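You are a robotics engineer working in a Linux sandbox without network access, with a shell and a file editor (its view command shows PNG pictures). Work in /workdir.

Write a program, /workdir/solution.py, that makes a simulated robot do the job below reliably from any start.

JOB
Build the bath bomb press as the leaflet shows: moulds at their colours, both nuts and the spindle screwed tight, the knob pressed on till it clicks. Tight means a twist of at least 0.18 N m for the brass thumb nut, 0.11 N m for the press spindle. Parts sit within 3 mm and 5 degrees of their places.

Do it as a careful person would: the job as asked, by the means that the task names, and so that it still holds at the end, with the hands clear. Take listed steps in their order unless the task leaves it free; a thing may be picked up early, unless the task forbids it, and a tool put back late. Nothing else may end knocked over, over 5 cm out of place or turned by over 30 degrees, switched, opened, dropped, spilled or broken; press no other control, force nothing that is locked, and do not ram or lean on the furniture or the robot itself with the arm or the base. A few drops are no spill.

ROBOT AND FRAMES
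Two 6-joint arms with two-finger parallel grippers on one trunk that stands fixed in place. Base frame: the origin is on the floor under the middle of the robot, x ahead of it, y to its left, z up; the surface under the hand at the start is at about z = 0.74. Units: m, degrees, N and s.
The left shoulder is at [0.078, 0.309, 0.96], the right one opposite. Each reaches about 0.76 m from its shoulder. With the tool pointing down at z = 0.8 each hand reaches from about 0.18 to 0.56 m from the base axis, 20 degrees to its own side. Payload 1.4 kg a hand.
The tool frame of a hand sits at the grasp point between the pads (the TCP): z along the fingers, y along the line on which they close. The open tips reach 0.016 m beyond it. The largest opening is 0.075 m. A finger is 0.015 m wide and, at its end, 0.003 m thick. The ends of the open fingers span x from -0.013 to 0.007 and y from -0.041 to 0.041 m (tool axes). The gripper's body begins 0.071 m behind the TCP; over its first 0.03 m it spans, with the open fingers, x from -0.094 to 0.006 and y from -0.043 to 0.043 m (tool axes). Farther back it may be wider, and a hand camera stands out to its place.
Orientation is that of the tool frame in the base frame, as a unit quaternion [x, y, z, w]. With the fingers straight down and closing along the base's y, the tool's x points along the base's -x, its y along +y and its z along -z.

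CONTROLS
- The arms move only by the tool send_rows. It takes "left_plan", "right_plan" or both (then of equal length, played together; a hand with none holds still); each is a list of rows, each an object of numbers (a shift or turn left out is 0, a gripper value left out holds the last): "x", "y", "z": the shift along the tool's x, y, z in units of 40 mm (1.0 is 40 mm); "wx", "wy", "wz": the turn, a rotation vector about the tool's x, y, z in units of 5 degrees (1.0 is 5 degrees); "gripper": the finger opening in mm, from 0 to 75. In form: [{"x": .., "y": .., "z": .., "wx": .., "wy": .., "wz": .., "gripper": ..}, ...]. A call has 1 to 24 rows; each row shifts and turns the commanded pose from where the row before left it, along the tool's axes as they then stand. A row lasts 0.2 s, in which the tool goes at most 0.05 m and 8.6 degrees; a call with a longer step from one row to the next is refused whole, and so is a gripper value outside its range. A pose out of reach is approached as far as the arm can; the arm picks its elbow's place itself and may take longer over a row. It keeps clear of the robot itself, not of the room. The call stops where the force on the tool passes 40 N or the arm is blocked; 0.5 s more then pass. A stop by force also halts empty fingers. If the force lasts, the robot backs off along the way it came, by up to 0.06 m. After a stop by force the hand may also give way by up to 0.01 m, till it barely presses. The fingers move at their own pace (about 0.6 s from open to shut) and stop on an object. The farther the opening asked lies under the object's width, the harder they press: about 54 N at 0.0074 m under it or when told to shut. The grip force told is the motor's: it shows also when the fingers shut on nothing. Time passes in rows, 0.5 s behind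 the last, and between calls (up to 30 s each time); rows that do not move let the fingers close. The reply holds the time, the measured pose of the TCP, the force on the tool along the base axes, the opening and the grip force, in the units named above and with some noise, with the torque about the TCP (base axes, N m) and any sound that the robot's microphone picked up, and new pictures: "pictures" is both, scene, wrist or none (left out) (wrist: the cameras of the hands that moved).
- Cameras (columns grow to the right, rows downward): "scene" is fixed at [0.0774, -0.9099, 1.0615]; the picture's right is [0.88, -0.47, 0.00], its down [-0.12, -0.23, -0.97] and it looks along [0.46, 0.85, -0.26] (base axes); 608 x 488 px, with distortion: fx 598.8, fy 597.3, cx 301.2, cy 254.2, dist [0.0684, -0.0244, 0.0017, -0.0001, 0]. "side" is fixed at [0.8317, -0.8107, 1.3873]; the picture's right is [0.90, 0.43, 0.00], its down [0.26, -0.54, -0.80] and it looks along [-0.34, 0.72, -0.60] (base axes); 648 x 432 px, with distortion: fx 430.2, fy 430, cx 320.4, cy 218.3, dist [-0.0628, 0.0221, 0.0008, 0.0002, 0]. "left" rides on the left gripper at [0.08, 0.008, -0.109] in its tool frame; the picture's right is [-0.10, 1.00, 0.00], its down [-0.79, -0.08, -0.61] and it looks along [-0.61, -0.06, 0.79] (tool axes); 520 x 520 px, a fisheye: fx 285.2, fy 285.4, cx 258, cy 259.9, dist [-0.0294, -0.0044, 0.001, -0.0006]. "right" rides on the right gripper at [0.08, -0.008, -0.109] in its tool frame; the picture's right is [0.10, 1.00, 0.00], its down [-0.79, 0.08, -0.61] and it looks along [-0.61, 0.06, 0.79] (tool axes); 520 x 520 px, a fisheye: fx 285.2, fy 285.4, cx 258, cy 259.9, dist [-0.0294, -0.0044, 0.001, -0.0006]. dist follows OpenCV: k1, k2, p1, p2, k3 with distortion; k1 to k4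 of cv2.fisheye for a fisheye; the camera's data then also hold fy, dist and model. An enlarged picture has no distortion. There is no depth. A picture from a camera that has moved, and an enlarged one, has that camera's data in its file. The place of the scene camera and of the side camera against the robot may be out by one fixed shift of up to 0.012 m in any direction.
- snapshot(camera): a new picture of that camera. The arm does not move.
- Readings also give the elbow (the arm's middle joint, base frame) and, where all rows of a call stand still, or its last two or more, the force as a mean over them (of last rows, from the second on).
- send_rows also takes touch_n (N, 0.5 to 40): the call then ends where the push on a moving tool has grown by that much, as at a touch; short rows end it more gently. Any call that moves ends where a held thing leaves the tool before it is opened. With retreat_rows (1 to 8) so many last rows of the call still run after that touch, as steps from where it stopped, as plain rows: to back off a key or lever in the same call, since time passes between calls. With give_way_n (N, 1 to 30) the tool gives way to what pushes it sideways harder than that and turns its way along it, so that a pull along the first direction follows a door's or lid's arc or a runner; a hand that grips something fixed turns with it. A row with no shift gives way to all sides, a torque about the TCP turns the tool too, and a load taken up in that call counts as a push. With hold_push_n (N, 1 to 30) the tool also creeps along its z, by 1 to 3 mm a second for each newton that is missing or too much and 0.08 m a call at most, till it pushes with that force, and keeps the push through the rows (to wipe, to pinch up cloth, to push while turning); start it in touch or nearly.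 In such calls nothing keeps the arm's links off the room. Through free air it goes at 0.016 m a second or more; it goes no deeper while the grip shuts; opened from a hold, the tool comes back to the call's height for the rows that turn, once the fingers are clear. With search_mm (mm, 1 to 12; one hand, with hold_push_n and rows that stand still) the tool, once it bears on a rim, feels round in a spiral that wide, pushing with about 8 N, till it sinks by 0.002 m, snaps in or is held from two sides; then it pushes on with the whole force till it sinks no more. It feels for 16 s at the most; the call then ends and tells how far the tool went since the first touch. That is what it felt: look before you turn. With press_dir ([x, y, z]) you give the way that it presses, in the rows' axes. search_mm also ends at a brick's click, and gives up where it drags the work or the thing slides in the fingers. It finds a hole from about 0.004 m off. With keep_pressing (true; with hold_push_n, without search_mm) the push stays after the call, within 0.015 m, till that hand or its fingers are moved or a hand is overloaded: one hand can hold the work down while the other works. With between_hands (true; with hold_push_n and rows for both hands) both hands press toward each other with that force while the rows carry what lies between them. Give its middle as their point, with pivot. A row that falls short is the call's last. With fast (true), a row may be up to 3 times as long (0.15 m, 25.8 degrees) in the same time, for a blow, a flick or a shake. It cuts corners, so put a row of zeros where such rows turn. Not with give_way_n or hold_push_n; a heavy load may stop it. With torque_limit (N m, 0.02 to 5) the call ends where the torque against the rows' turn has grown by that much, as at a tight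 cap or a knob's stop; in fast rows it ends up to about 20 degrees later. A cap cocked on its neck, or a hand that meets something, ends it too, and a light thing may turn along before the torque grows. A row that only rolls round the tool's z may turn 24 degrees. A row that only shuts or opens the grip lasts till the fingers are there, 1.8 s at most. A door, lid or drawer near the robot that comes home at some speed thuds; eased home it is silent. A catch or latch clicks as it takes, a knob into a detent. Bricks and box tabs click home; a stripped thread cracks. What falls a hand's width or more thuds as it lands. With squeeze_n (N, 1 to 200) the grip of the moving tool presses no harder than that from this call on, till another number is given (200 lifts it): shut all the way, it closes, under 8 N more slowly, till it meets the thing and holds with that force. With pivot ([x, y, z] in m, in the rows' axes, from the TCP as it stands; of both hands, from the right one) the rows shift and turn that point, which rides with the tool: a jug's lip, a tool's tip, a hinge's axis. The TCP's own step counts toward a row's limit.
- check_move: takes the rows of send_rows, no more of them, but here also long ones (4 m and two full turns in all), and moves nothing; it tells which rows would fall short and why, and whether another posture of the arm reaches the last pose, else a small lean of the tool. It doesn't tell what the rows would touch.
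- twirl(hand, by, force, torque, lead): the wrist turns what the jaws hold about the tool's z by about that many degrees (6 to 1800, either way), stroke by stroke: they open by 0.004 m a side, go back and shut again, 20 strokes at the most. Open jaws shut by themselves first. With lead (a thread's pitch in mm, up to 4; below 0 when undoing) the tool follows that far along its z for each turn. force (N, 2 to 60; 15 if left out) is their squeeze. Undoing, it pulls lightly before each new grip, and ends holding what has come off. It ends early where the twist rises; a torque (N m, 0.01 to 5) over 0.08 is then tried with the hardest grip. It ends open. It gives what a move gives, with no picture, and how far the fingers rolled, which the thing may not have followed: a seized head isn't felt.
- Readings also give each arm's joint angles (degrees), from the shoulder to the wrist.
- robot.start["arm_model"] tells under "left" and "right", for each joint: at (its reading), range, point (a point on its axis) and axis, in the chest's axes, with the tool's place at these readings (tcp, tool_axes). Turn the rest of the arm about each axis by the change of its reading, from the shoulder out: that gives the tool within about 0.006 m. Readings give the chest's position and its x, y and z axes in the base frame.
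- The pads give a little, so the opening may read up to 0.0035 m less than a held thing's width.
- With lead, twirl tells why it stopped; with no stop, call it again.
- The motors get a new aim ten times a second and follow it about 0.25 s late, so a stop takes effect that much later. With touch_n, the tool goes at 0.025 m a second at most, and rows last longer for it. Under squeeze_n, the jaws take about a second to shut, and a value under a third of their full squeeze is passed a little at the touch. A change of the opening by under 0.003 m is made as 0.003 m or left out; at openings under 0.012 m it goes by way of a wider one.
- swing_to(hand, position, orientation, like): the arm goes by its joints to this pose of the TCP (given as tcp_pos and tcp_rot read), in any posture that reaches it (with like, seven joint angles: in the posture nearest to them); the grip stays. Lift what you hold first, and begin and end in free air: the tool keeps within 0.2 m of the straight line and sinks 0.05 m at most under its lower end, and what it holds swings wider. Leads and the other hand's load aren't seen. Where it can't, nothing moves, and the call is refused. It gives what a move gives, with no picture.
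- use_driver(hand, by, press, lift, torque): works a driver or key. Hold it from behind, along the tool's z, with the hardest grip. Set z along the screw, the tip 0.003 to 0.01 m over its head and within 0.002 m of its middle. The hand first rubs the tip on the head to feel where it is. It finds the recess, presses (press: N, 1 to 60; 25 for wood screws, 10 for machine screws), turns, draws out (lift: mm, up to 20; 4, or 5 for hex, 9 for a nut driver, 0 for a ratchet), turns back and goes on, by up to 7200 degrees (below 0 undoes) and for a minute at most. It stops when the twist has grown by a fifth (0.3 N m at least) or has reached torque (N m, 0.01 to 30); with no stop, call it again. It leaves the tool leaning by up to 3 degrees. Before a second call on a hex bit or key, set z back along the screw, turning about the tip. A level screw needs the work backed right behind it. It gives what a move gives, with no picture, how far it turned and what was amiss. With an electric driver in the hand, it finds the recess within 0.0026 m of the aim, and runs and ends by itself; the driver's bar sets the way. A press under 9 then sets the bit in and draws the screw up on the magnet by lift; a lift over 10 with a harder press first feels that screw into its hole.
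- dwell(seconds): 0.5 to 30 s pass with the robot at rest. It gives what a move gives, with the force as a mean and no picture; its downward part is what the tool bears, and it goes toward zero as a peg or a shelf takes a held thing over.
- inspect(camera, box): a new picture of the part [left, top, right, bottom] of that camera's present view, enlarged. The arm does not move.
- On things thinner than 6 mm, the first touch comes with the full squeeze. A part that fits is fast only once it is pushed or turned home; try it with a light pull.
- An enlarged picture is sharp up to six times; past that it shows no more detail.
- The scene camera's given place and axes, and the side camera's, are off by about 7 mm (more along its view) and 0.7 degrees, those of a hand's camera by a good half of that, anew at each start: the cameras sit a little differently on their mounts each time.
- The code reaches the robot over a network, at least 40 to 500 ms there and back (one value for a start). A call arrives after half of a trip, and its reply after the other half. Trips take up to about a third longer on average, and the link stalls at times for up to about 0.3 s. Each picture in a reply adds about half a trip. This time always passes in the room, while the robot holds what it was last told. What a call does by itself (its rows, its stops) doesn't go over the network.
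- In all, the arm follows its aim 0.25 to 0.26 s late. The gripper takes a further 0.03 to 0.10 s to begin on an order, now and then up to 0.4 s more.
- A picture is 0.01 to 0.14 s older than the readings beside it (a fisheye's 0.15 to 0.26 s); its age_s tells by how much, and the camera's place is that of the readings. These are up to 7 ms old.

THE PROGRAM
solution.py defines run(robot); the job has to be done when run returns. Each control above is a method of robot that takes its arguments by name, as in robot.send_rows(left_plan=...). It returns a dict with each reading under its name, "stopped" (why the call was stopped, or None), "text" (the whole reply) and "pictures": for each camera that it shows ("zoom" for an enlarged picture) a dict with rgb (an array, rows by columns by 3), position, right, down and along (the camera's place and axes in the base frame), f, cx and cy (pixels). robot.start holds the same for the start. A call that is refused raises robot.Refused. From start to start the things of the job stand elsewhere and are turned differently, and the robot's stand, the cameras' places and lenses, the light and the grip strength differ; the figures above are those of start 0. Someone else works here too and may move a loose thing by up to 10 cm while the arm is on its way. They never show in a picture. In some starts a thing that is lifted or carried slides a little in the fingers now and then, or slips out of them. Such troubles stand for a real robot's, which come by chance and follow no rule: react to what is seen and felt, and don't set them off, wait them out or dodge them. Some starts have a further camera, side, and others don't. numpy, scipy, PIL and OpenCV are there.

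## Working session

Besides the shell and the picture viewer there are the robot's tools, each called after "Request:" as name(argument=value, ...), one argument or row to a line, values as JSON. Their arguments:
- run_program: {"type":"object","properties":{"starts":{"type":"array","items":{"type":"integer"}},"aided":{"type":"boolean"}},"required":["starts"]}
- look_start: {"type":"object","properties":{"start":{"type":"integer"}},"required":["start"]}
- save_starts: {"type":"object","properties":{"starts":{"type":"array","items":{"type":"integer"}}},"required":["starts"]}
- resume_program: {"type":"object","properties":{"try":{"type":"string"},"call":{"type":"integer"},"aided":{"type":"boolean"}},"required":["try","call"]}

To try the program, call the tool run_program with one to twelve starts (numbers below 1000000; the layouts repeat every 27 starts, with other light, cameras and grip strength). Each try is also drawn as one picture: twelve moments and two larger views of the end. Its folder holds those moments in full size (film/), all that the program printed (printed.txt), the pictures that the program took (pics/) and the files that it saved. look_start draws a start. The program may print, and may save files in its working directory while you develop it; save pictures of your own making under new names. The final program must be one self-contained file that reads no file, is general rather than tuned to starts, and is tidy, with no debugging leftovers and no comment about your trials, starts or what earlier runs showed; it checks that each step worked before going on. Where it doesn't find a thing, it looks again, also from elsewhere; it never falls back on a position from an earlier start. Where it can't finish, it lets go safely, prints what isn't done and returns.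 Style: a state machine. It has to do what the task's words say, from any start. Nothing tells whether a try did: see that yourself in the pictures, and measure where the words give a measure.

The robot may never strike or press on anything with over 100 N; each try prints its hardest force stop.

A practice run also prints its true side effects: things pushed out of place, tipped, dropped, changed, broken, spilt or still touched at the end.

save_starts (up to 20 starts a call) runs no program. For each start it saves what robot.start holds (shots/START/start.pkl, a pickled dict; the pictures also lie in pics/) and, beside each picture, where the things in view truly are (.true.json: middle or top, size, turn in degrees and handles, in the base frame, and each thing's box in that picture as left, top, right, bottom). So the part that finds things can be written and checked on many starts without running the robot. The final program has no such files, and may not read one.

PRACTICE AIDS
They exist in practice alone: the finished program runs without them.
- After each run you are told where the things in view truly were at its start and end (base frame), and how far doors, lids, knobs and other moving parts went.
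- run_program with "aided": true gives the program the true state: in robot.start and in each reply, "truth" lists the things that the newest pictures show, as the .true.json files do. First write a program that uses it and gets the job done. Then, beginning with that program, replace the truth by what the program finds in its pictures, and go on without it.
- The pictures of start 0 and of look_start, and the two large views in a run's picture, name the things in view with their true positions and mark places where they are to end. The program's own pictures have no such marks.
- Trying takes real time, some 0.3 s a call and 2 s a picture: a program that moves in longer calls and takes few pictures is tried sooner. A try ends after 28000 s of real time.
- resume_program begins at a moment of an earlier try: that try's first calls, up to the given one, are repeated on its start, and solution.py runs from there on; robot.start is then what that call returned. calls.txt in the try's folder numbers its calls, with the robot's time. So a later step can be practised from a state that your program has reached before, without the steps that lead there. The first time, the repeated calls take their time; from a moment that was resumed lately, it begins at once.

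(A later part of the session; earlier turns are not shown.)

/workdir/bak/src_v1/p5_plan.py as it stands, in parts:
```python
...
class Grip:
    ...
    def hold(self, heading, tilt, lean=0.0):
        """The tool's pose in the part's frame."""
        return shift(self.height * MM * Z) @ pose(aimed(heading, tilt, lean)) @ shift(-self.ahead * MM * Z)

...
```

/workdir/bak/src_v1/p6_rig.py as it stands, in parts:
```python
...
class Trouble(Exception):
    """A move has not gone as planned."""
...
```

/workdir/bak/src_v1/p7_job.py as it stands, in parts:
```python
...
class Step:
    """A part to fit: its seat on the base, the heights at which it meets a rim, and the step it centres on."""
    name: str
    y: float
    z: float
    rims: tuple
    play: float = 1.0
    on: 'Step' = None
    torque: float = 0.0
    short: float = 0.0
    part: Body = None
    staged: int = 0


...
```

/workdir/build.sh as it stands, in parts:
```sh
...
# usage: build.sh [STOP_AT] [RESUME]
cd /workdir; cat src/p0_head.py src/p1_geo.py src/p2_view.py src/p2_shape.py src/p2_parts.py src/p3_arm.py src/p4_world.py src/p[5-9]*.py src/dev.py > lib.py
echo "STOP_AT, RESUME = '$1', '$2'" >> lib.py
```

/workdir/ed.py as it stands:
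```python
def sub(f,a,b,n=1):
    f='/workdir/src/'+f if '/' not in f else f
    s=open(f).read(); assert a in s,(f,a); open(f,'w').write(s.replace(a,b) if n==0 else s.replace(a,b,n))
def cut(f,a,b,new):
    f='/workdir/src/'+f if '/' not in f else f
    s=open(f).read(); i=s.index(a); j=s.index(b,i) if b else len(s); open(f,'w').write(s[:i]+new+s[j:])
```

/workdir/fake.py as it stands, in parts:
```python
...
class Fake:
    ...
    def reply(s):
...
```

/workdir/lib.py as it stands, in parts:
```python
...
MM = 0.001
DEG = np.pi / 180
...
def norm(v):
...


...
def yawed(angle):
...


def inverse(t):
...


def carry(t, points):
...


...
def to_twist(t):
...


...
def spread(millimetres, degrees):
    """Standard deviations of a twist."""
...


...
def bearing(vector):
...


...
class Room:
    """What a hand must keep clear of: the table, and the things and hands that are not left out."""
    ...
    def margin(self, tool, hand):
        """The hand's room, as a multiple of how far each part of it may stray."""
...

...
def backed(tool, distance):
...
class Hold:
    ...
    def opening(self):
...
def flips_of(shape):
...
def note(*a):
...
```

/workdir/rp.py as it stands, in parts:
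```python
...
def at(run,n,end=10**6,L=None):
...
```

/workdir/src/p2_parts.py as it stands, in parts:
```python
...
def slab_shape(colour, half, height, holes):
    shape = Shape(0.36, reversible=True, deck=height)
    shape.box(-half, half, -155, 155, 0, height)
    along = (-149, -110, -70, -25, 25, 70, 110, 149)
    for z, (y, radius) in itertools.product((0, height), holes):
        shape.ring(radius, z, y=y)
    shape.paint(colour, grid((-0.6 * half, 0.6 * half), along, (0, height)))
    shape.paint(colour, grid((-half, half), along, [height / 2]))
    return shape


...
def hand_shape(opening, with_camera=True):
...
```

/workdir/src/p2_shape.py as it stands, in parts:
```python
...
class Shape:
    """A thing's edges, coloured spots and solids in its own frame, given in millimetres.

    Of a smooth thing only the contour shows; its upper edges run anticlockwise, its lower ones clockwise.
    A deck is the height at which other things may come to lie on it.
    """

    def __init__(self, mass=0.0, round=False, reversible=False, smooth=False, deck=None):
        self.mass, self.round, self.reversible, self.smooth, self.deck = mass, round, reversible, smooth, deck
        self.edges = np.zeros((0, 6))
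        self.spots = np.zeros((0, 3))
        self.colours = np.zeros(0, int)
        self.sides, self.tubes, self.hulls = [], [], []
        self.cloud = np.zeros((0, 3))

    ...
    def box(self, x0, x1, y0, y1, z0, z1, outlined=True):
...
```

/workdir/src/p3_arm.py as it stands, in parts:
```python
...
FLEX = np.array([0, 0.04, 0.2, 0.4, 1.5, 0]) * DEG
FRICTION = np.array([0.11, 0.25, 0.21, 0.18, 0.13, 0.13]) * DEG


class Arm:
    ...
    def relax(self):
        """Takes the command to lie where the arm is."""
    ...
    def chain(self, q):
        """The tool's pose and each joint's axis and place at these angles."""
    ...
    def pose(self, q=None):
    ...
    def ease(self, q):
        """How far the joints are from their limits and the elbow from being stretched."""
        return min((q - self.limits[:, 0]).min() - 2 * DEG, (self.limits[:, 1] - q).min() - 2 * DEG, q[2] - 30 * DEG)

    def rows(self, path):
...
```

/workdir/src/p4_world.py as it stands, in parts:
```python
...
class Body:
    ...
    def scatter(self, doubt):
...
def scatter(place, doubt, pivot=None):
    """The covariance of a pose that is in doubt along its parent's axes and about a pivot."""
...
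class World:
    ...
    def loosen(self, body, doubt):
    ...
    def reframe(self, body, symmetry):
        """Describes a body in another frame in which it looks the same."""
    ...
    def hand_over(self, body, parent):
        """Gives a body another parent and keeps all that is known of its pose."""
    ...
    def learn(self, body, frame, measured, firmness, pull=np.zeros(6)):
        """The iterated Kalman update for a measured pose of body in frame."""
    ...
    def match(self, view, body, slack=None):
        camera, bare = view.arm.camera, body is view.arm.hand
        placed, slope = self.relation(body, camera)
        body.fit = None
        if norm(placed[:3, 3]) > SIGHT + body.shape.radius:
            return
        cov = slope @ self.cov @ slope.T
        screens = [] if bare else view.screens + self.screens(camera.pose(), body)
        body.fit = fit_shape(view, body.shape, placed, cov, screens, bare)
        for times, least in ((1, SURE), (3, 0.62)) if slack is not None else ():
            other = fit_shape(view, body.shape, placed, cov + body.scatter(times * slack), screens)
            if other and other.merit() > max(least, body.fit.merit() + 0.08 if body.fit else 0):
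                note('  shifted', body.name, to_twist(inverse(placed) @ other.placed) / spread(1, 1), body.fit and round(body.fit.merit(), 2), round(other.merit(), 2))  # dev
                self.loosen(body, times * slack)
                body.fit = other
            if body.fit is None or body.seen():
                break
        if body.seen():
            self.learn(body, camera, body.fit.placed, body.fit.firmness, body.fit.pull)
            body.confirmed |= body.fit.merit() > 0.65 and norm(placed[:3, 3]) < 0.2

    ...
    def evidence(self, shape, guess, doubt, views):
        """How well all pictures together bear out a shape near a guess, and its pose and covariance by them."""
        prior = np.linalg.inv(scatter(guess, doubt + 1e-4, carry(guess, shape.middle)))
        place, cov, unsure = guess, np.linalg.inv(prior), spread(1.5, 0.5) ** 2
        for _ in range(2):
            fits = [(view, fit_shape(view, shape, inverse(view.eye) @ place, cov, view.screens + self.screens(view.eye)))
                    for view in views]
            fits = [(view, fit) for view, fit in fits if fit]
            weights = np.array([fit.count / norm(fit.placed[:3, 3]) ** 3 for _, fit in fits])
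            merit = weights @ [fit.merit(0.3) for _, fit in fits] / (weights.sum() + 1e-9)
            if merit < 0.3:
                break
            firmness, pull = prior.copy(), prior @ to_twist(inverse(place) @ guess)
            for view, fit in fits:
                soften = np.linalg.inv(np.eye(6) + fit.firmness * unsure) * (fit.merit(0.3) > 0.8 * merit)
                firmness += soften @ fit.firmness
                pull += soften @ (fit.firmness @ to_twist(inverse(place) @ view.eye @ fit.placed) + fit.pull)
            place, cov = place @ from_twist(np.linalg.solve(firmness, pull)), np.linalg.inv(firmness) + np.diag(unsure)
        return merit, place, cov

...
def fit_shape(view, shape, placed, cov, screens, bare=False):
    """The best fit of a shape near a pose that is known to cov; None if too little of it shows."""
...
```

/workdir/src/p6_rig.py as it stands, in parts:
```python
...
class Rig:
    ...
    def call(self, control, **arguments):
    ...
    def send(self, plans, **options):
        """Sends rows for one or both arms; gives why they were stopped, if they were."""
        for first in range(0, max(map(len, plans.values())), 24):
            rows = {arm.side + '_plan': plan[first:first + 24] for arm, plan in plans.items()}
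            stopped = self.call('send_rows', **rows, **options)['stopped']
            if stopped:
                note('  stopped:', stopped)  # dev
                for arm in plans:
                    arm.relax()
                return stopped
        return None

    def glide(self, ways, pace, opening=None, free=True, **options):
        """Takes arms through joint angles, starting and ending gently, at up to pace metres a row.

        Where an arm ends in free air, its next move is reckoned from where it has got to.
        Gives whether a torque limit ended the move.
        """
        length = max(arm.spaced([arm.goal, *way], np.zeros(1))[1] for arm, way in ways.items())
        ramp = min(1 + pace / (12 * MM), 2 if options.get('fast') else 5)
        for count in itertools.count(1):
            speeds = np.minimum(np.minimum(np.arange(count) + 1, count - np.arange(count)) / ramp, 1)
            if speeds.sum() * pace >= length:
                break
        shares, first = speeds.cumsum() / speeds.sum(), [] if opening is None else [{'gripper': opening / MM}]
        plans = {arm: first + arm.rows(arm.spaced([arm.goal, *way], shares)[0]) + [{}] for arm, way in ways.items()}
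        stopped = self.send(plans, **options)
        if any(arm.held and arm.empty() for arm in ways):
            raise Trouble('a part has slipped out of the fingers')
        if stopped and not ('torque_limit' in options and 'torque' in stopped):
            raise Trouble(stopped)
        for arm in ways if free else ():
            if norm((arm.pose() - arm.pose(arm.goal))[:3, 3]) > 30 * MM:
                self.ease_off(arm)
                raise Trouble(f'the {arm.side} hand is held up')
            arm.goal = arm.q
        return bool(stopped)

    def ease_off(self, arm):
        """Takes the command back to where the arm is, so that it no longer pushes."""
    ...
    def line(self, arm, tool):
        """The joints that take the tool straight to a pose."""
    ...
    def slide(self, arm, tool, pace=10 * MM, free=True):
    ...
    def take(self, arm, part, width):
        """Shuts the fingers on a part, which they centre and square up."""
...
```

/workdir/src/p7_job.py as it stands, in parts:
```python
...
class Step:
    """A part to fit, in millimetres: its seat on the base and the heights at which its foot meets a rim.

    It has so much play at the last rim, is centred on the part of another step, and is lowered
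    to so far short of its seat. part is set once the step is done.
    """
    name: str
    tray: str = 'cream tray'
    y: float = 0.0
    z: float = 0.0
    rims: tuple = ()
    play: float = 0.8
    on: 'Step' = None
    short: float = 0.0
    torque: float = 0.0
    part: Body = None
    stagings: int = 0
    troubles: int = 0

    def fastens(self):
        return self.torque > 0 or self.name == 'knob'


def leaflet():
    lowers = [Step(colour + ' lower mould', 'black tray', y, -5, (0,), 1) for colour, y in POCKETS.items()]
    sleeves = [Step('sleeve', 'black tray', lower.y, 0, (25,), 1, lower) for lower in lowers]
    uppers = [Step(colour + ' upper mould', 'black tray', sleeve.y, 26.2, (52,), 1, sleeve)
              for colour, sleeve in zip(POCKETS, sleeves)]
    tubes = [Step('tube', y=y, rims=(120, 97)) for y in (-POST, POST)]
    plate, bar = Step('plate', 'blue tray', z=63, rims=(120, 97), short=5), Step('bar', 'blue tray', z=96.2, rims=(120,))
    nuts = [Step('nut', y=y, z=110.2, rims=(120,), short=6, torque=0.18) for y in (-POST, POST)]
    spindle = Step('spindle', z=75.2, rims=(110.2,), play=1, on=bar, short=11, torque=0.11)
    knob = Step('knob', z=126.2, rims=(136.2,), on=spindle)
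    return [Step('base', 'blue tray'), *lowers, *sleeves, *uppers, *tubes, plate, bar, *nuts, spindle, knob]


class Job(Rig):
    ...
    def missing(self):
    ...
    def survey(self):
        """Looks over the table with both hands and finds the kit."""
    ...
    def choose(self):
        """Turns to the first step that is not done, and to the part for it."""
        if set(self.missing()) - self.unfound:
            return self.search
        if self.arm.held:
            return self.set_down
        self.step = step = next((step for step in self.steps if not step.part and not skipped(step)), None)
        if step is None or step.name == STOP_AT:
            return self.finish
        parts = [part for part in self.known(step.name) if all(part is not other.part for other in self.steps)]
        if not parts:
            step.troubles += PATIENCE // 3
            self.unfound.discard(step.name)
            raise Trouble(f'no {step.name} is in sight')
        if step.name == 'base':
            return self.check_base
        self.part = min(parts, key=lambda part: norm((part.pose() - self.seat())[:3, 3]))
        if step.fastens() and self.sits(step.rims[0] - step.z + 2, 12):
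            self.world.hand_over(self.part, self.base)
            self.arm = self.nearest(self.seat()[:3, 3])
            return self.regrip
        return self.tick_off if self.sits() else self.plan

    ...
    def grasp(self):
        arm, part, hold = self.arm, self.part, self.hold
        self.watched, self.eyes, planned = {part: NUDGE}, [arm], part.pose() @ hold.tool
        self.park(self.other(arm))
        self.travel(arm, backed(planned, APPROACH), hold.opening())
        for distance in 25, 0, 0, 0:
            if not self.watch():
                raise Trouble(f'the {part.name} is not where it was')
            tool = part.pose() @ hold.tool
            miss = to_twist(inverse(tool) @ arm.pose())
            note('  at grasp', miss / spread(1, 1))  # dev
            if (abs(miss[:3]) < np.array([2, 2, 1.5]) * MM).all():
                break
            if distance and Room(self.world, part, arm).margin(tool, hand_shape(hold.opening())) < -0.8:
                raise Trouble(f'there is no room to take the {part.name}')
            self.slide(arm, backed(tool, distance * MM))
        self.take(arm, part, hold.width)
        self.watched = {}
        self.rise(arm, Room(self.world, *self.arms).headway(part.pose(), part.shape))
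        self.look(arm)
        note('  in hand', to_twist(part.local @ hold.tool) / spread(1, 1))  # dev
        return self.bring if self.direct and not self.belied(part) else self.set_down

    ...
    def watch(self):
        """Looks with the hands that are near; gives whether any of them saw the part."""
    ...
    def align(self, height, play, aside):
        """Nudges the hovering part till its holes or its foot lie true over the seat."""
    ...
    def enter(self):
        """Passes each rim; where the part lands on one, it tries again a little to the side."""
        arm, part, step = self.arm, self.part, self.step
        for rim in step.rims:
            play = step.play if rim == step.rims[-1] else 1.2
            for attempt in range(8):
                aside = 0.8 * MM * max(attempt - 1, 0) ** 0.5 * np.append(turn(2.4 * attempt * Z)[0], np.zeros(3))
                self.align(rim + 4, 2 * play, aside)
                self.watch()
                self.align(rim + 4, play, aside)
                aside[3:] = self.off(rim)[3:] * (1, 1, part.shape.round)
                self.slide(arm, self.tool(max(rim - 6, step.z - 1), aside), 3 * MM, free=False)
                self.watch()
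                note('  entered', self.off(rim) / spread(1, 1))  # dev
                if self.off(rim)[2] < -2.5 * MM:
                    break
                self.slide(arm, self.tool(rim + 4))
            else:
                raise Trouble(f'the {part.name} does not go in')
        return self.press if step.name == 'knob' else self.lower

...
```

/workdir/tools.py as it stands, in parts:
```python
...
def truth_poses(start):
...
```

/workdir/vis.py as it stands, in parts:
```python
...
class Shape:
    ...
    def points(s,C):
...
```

```bash
cd /workdir && export OMP_NUM_THREADS=1 && cat > /tmp/e.py <<'E'
from ed import *
# shapes
sub('p2_shape.py','''    A deck is the height at which other things may come to lie on it.
''','''    A deck is the height at which other things may come to lie on it. A long thing looks much the same
    when it is shifted along its length by slide.
''')
sub('p2_shape.py','smooth=False, deck=None):','smooth=False, deck=None, slide=0):')
sub('p2_shape.py','''        self.edges = np.zeros((0, 6))
''','''        self.slide = np.diag(spread((0, slide, 0), 0) ** 2)
        self.edges = np.zeros((0, 6))
''')
sub('p2_parts.py','''    shape = Shape(0.36, reversible=True, deck=height)
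    shape.box(-half, half, -155, 155, 0, height)
''','''    shape = Shape(0.36, reversible=True, deck=height, slide=20)
    shape.box(-half, half, -155, 155, 0, height, outlined=False)
    for z, side in itertools.product((0, height), (1, -1)):
        shape.line((side * half, -155, z), (side * half, 155, z), spacing=12)
        shape.line((-half, side * 155, z), (half, side * 155, z), spacing=4)
''')
# world
sub('p4_world.py','''            other = fit_shape(view, body.shape, placed, cov + body.scatter(times * slack), screens)
''','''            more = body.scatter(times * slack) + body.shape.slide
            other = fit_shape(view, body.shape, placed, cov + more, screens)
''')
sub('p4_world.py','''                self.loosen(body, times * slack)
''','''                self.cov[body.block, body.block] += more
''')
sub('p4_world.py','prior = np.linalg.inv(scatter(guess, doubt + 1e-4, carry(guess, shape.middle)))','prior = np.linalg.inv(scatter(guess, doubt + 1e-4, carry(guess, shape.middle)) + shape.slide)')
# arm
sub('p3_arm.py','''        """How far the joints are from their limits and the elbow from being stretched."""
        return min((q - self.limits[:, 0]).min() - 2 * DEG, (self.limits[:, 1] - q).min() - 2 * DEG, q[2] - 30 * DEG)
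''','''        """How far the joints are from their limits, the elbow from being stretched and the hand from the trunk."""
        hand = carry(self.chain(q)[0], hand_shape(60 * MM).cloud)
        trunk = min((hand - TRUNK)[:, ::2].max(1).min(), hand[:, 0].min() - 0.03, norm((hand - self.points[0])[:, :2]).min() - 0.1)
        return min(abs(q - self.limits.T).min() * np.sign((q - self.limits.T).prod(0).max() * -1) - 2 * DEG, q[2] - 30 * DEG, trunk / (2 * MM) * DEG)

    def strain(self):
        """How much farther the tool is from its command than friction and its load account for."""
        load = self.held.shape.mass if self.held else 0.0
        return norm((self.chain(self.aim)[0] - self.reading)[:3, 3]) - (15 + 45 * load) * MM
''')
sub('p3_arm.py','abs(q - self.limits.T).min() * np.sign((q - self.limits.T).prod(0).max() * -1) - 2 * DEG','(q - self.limits[:, 0]).min() - 2 * DEG, (self.limits[:, 1] - q).min() - 2 * DEG,\n                  ')
sub('p3_arm.py',' - 2 * DEG,\n                  , q[2]',' - 2 * DEG,\n                   q[2]')
sub('p3_arm.py','''0.13, 0.13]) * DEG
''','''0.13, 0.13]) * DEG
TRUNK = np.array([0.172, 0, 0.88])  # its upper front edge
''')
# rig
sub('p6_rig.py','''            stopped = self.call('send_rows', **rows, **options)['stopped']
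''','''            reply = self.call('send_rows', **rows, **options)
            stopped = reply['stopped'] or next((key for key in reply if 'out of reach' in key), None)
''')
sub('p6_rig.py','''            if norm((arm.pose() - arm.pose(arm.goal))[:3, 3]) > 30 * MM:
                self.ease_off(arm)
                raise''','''            if arm.strain() > 0:
                arm.goal = arm.aim
                self.ease_off(arm)
                arm.relax()
                raise''')
# job
cut('p7_job.py','''        for distance in 25, 0, 0, 0:''','''        self.take(arm, part, hold.width)''','''        for attempt in range(7):
            if not self.watch():
                raise Trouble(f'the {part.name} is not where it was')
            tool = part.pose() @ hold.tool
            miss = to_twist(inverse(tool) @ arm.pose())
            note('  at grasp', miss / spread(1, 1))  # dev
            if (abs(miss[:3]) < (1 + 0.1 * attempt) * np.array([1.7, 1.7, 1.3]) * MM).all():
                break
            if not attempt and Room(self.world, part, arm).margin(tool, hand_shape(hold.opening())) < -0.8:
                raise Trouble(f'there is no room to take the {part.name}')
            lined_up = attempt > 3 or attempt and (miss[2] > -6 * MM or abs(miss[1]) < 2.2 * MM and miss[2] > -35 * MM)
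            self.slide(arm, backed(tool, 0 if lined_up else 28 * MM))
''')
sub('p7_job.py','''        self.world.hand_over(self.part, self.base)
        self.step.part, self.part = self.part, None
''','''        """Counts the step as done; that the part sits level on its seat tells where exactly it is."""
        step, part = self.step, self.part
        self.world.hand_over(part, self.base)
        level = max((part.local @ flip for flip in flips_of(part.shape)), key=lambda place: place[2, 2])
        self.world.reframe(part, inverse(part.local) @ level)
        seat = inverse(self.base.pose()) @ self.seat() @ yawed(bearing(part.local[:, 0]))
        doubt = spread((0.6 * step.play, 0.6 * step.play, 1.5 if step.fastens() else 0.4), (0.4, 0.4, 90))
        self.world.learn(part, self.base, seat, np.diag(doubt ** -2))
        note('  ticked', part.local[:3, 3] / MM)  # dev
        step.part, self.part = part, None
''')
sub('p7_job.py',"y, -5, (0,), 1)","y, -5, (0,), 1.3)")
sub('p7_job.py',"0, (25,), 1, lower)","0, (25,), 2, lower)")
sub('p7_job.py',"26.2, (52,), 1, sleeve)","26.2, (52,), 2, sleeve)")
sub('p7_job.py',"play=1, on=bar","play=1.5, on=bar")
sub('p7_job.py',"rims=(136.2,), on=spindle","rims=(136.2,), play=1.5, on=spindle")
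sub('p7_job.py',"    play: float = 0.8","    play: float = 1.0")
sub('p7_job.py','''            play = step.play if rim == step.rims[-1] else 1.2
''','''            play = step.play if rim == step.rims[-1] else 2.5
''')
sub('p7_job.py',"aside = 0.8 * MM * max(attempt - 1, 0) ** 0.5","aside = 0.8 * play * MM * max(attempt - 1, 0) ** 0.5")
sub('p7_job.py','''                self.align(rim + 4, 2 * play, aside)
                self.watch()
                self.align(rim + 4, play, aside)
''','''                self.align(rim + 4, 1.6, aside)
                self.watch()
                self.align(rim + 4, max(play / 2, 0.8), aside)
''')
E
PYTHONPATH=. python /tmp/e.py && ./build.sh && sed -n '/def ease/,/def rows/p' src/p3_arm.py && cat > t30.py <<'E'
from rp import *
import sys,time
for run in sys.argv[1:]:
    J,state=at(run,0); out=[]; lib.note=lambda *a: out.append(a) if a[0] in('  found','  unsure','missing') else None; lib.shown=lambda *a:None; t0=time.time()
    J.survey(); T=truth_poses(int(run.split(':')[1])); G=T[0][1]@inverse(J.base.local); o=[]; M={}
    for a in out:
        if a[0]=='  found': M.setdefault(a[1],[]).append(a[2])
    for b in J.world.things:
        p=(G@b.local)[:3,3]; c=[t[:3,3] for k,t in T if k==b.name]; e=min([p-x for x in c],key=norm) if c else p; m=M.get(b.name,[0]).pop(0)
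        if norm(e)>0.005 or m<0.7 or b.name=='bar': o.append('%s %.2f %s'%(b.name[:7],m,(e*1000).round().astype(int)))
    print(run,'%.0fs'%(time.time()-t0),J.missing(),'; '.join(o),*[a[1:] for a in out if a[0]=='  unsure' and a[1:]],flush=True)
E
(python t30.py 020:51 020:27 > /tmp/a.txt 2>&1 & python t30.py 020:36 020:29 > /tmp/b.txt 2>&1; wait); cat /tmp/a.txt /tmp/b.txt
```

```text
    def ease(self, q):
        """How far the joints are from their limits, the elbow from being stretched and the hand from the trunk."""
        hand = carry(self.chain(q)[0], hand_shape(60 * MM).cloud)
        trunk = min((hand - TRUNK)[:, ::2].max(1).min(), hand[:, 0].min() - 0.03, norm((hand - self.points[0])[:, :2]).min() - 0.1)
        return min((q - self.limits[:, 0]).min() - 2 * DEG, (self.limits[:, 1] - q).min() - 2 * DEG,
                   q[2] - 30 * DEG, trunk / (2 * MM) * DEG)

    def strain(self):
        """How much farther the tool is from its command than friction and its load account for."""
        load = self.held.shape.mass if self.held else 0.0
        return norm((self.chain(self.aim)[0] - self.reading)[:3, 3]) - (15 + 45 * load) * MM

    def rows(self, path):
020:51 94s [] base 0.00 [0 0 0]; bar 0.86 [ 1 -2 -3]; knob 0.92 [ 457 -463  741]; cream t 0.76 [ 518 -370  738]; black t 0.64 [546 250 741]; blue tr 0.57 [617  -5 740]; spindle 0.73 [ 539 -457  745]
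020:27 70s [] base 0.00 [0 0 0]; bar 0.95 [ 0  0 -1]; knob 0.95 [ 483 -429  741]; cream t 0.84 [ 521 -369  740]; blue tr 0.69 [617 -70 740]; black t 0.56 [533 279 742]; spindle 0.81 [ 606 -500  739]
020:36 92s ['tube'] base 0.00 [0 0 0]; bar 0.92 [ 1 -1 -1]; knob 0.90 [ 469 -510  737]; cream t 0.83 [ 519 -370  739]; blue tr 0.61 [618 -70 741]; black t 0.56 [542 260 743]; spindle 0.75 [ 551 -489  739] ('tube 0.38 [400. 350. 742.]', 'tube 0.34 [ 562. -369.  745.]', 'tube 0.33 [400. 338. 742.]')
020:29 69s ['sleeve'] base 0.00 [0 0 0]; bar 0.84 [ 1  1 11]; knob 0.90 [ 471 -508  736]; cream t 0.83 [ 521 -369  739]; blue tr 0.63 [618 -69 740]; black t 0.58 [543 248 744]; spindle 0.77 [ 593 -440  743] ('sleeve 0.29 [ 456. -295.  740.]', 'sleeve 0.29 [ 456. -302.  742.]', 'sleeve 0.25 [ 460. -330.  742.]')
```

```bash
cd /workdir; ls; wc -l src/*; cat build.sh
```

```text
bak
build.sh
cal0.pkl
cal13.pkl
calib.py
cl.py
dims.py
e6.py
e7.py
e8.py
ed.py
exp_head.py
fake.py
fing.py
hooks.txt
kin.py
lib.py
mont.py
old
ov.py
pics
rp.py
runs
shapes0.py
shots
solution.py
src
start0
t10.py
t11.py
t12.py
t13.py
t14.py
t15.py
t16.py
t17.py
t18.py
t19.py
t2.py
t20.py
t21.py
t22.py
t23.py
t24.py
t25.py
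t26.py
t27.py
t28.py
t29.py
t3.py
t30.py
t4.py
t5.py
t6.py
t7.py
t8.py
t9.py
tools.py
truth.py
v
vis.py
    90 src/dev.py
    21 src/p0_head.py
    74 src/p1_geo.py
   188 src/p2_parts.py
   129 src/p2_shape.py
   105 src/p2_view.py
   150 src/p3_arm.py
   418 src/p4_world.py
   319 src/p5_plan.py
   147 src/p6_rig.py
   564 src/p7_job.py
    11 src/p8_run.py
  2216 total
#!/bin/bash
# usage: build.sh [STOP_AT] [RESUME]
cd /workdir; cat src/p0_head.py src/p1_geo.py src/p2_view.py src/p2_shape.py src/p2_parts.py src/p3_arm.py src/p4_world.py src/p[5-9]*.py src/dev.py > lib.py
echo "STOP_AT, RESUME = '$1', '$2'" >> lib.py
```

```bash
cd /workdir; cat src/p0_head.py src/p1*.py
```

```text
"""Builds the bath bomb press with two arms, guided by the hand cameras.

One Kalman filter holds the errors of both arms and the poses of all things; it is fed by
fitting the things' outlines to the pictures. A state machine takes the leaflet's steps in
order, checks each one and repeats what has failed. Lengths are metres, angles radians.
"""
import contextlib
import itertools
from dataclasses import dataclass
from functools import cached_property, lru_cache
from operator import itemgetter

import cv2
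import numpy as np
from scipy.spatial import ConvexHull
from scipy.spatial.transform import Rotation

MM = 0.001
DEG = np.pi / 180
X, Y, Z = np.eye(3)
FIRST = itemgetter(0)


# ---------------------------------------------------------------- poses

def norm(v):
    return np.sqrt(np.square(v).sum(-1))


def unit(v):
    return v / np.maximum(norm(v), 1e-12)[..., None]


def skew(v):
    return np.array([[0, -v[2], v[1]], [v[2], 0, -v[0]], [-v[1], v[0], 0]])


def turn(vector):
    angle, k = norm(vector) + 1e-12, skew(vector)
    return np.eye(3) + np.sin(angle) / angle * k + (1 - np.cos(angle)) / angle ** 2 * k @ k


def pose(rotation=np.eye(3), position=(0, 0, 0)):
    result = np.eye(4)
    result[:3, :3], result[:3, 3] = rotation, position
    return result


def shift(vector):
    return pose(position=vector)


def yawed(angle):
    return pose(turn(angle * Z))


def inverse(t):
    return pose(t[:3, :3].T, -t[:3, :3].T @ t[:3, 3])


def carry(t, points):
    return points @ t[:3, :3].T + t[:3, 3]


def from_twist(twist):
    return pose(turn(twist[3:]), twist[:3])


def to_twist(t):
    return np.concatenate([t[:3, 3], Rotation.from_matrix(t[:3, :3]).as_rotvec()])


def adjoint(t):
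    result = np.zeros((6, 6))
    result[:3, :3] = result[3:, 3:] = t[:3, :3]
    result[:3, 3:] = skew(t[:3, 3]) @ t[:3, :3]
    return result


def spread(millimetres, degrees):
    """Standard deviations of a twist."""
    return np.concatenate([np.ones(3) * millimetres * MM, np.ones(3) * degrees * DEG])


def wrap(angle, period=2 * np.pi):
    return (angle + period / 2) % period - period / 2


def bearing(vector):
    return np.arctan2(vector[1], vector[0])


def aimed(heading, tilt=0.0, lean=0.0):
    """Tool axes, fingers down: the camera looks along heading, tilt swings the tips that way."""
    return turn(heading * Z) @ turn(lean * X) @ turn(-tilt * Y) @ np.diag([-1.0, 1.0, -1.0])
```

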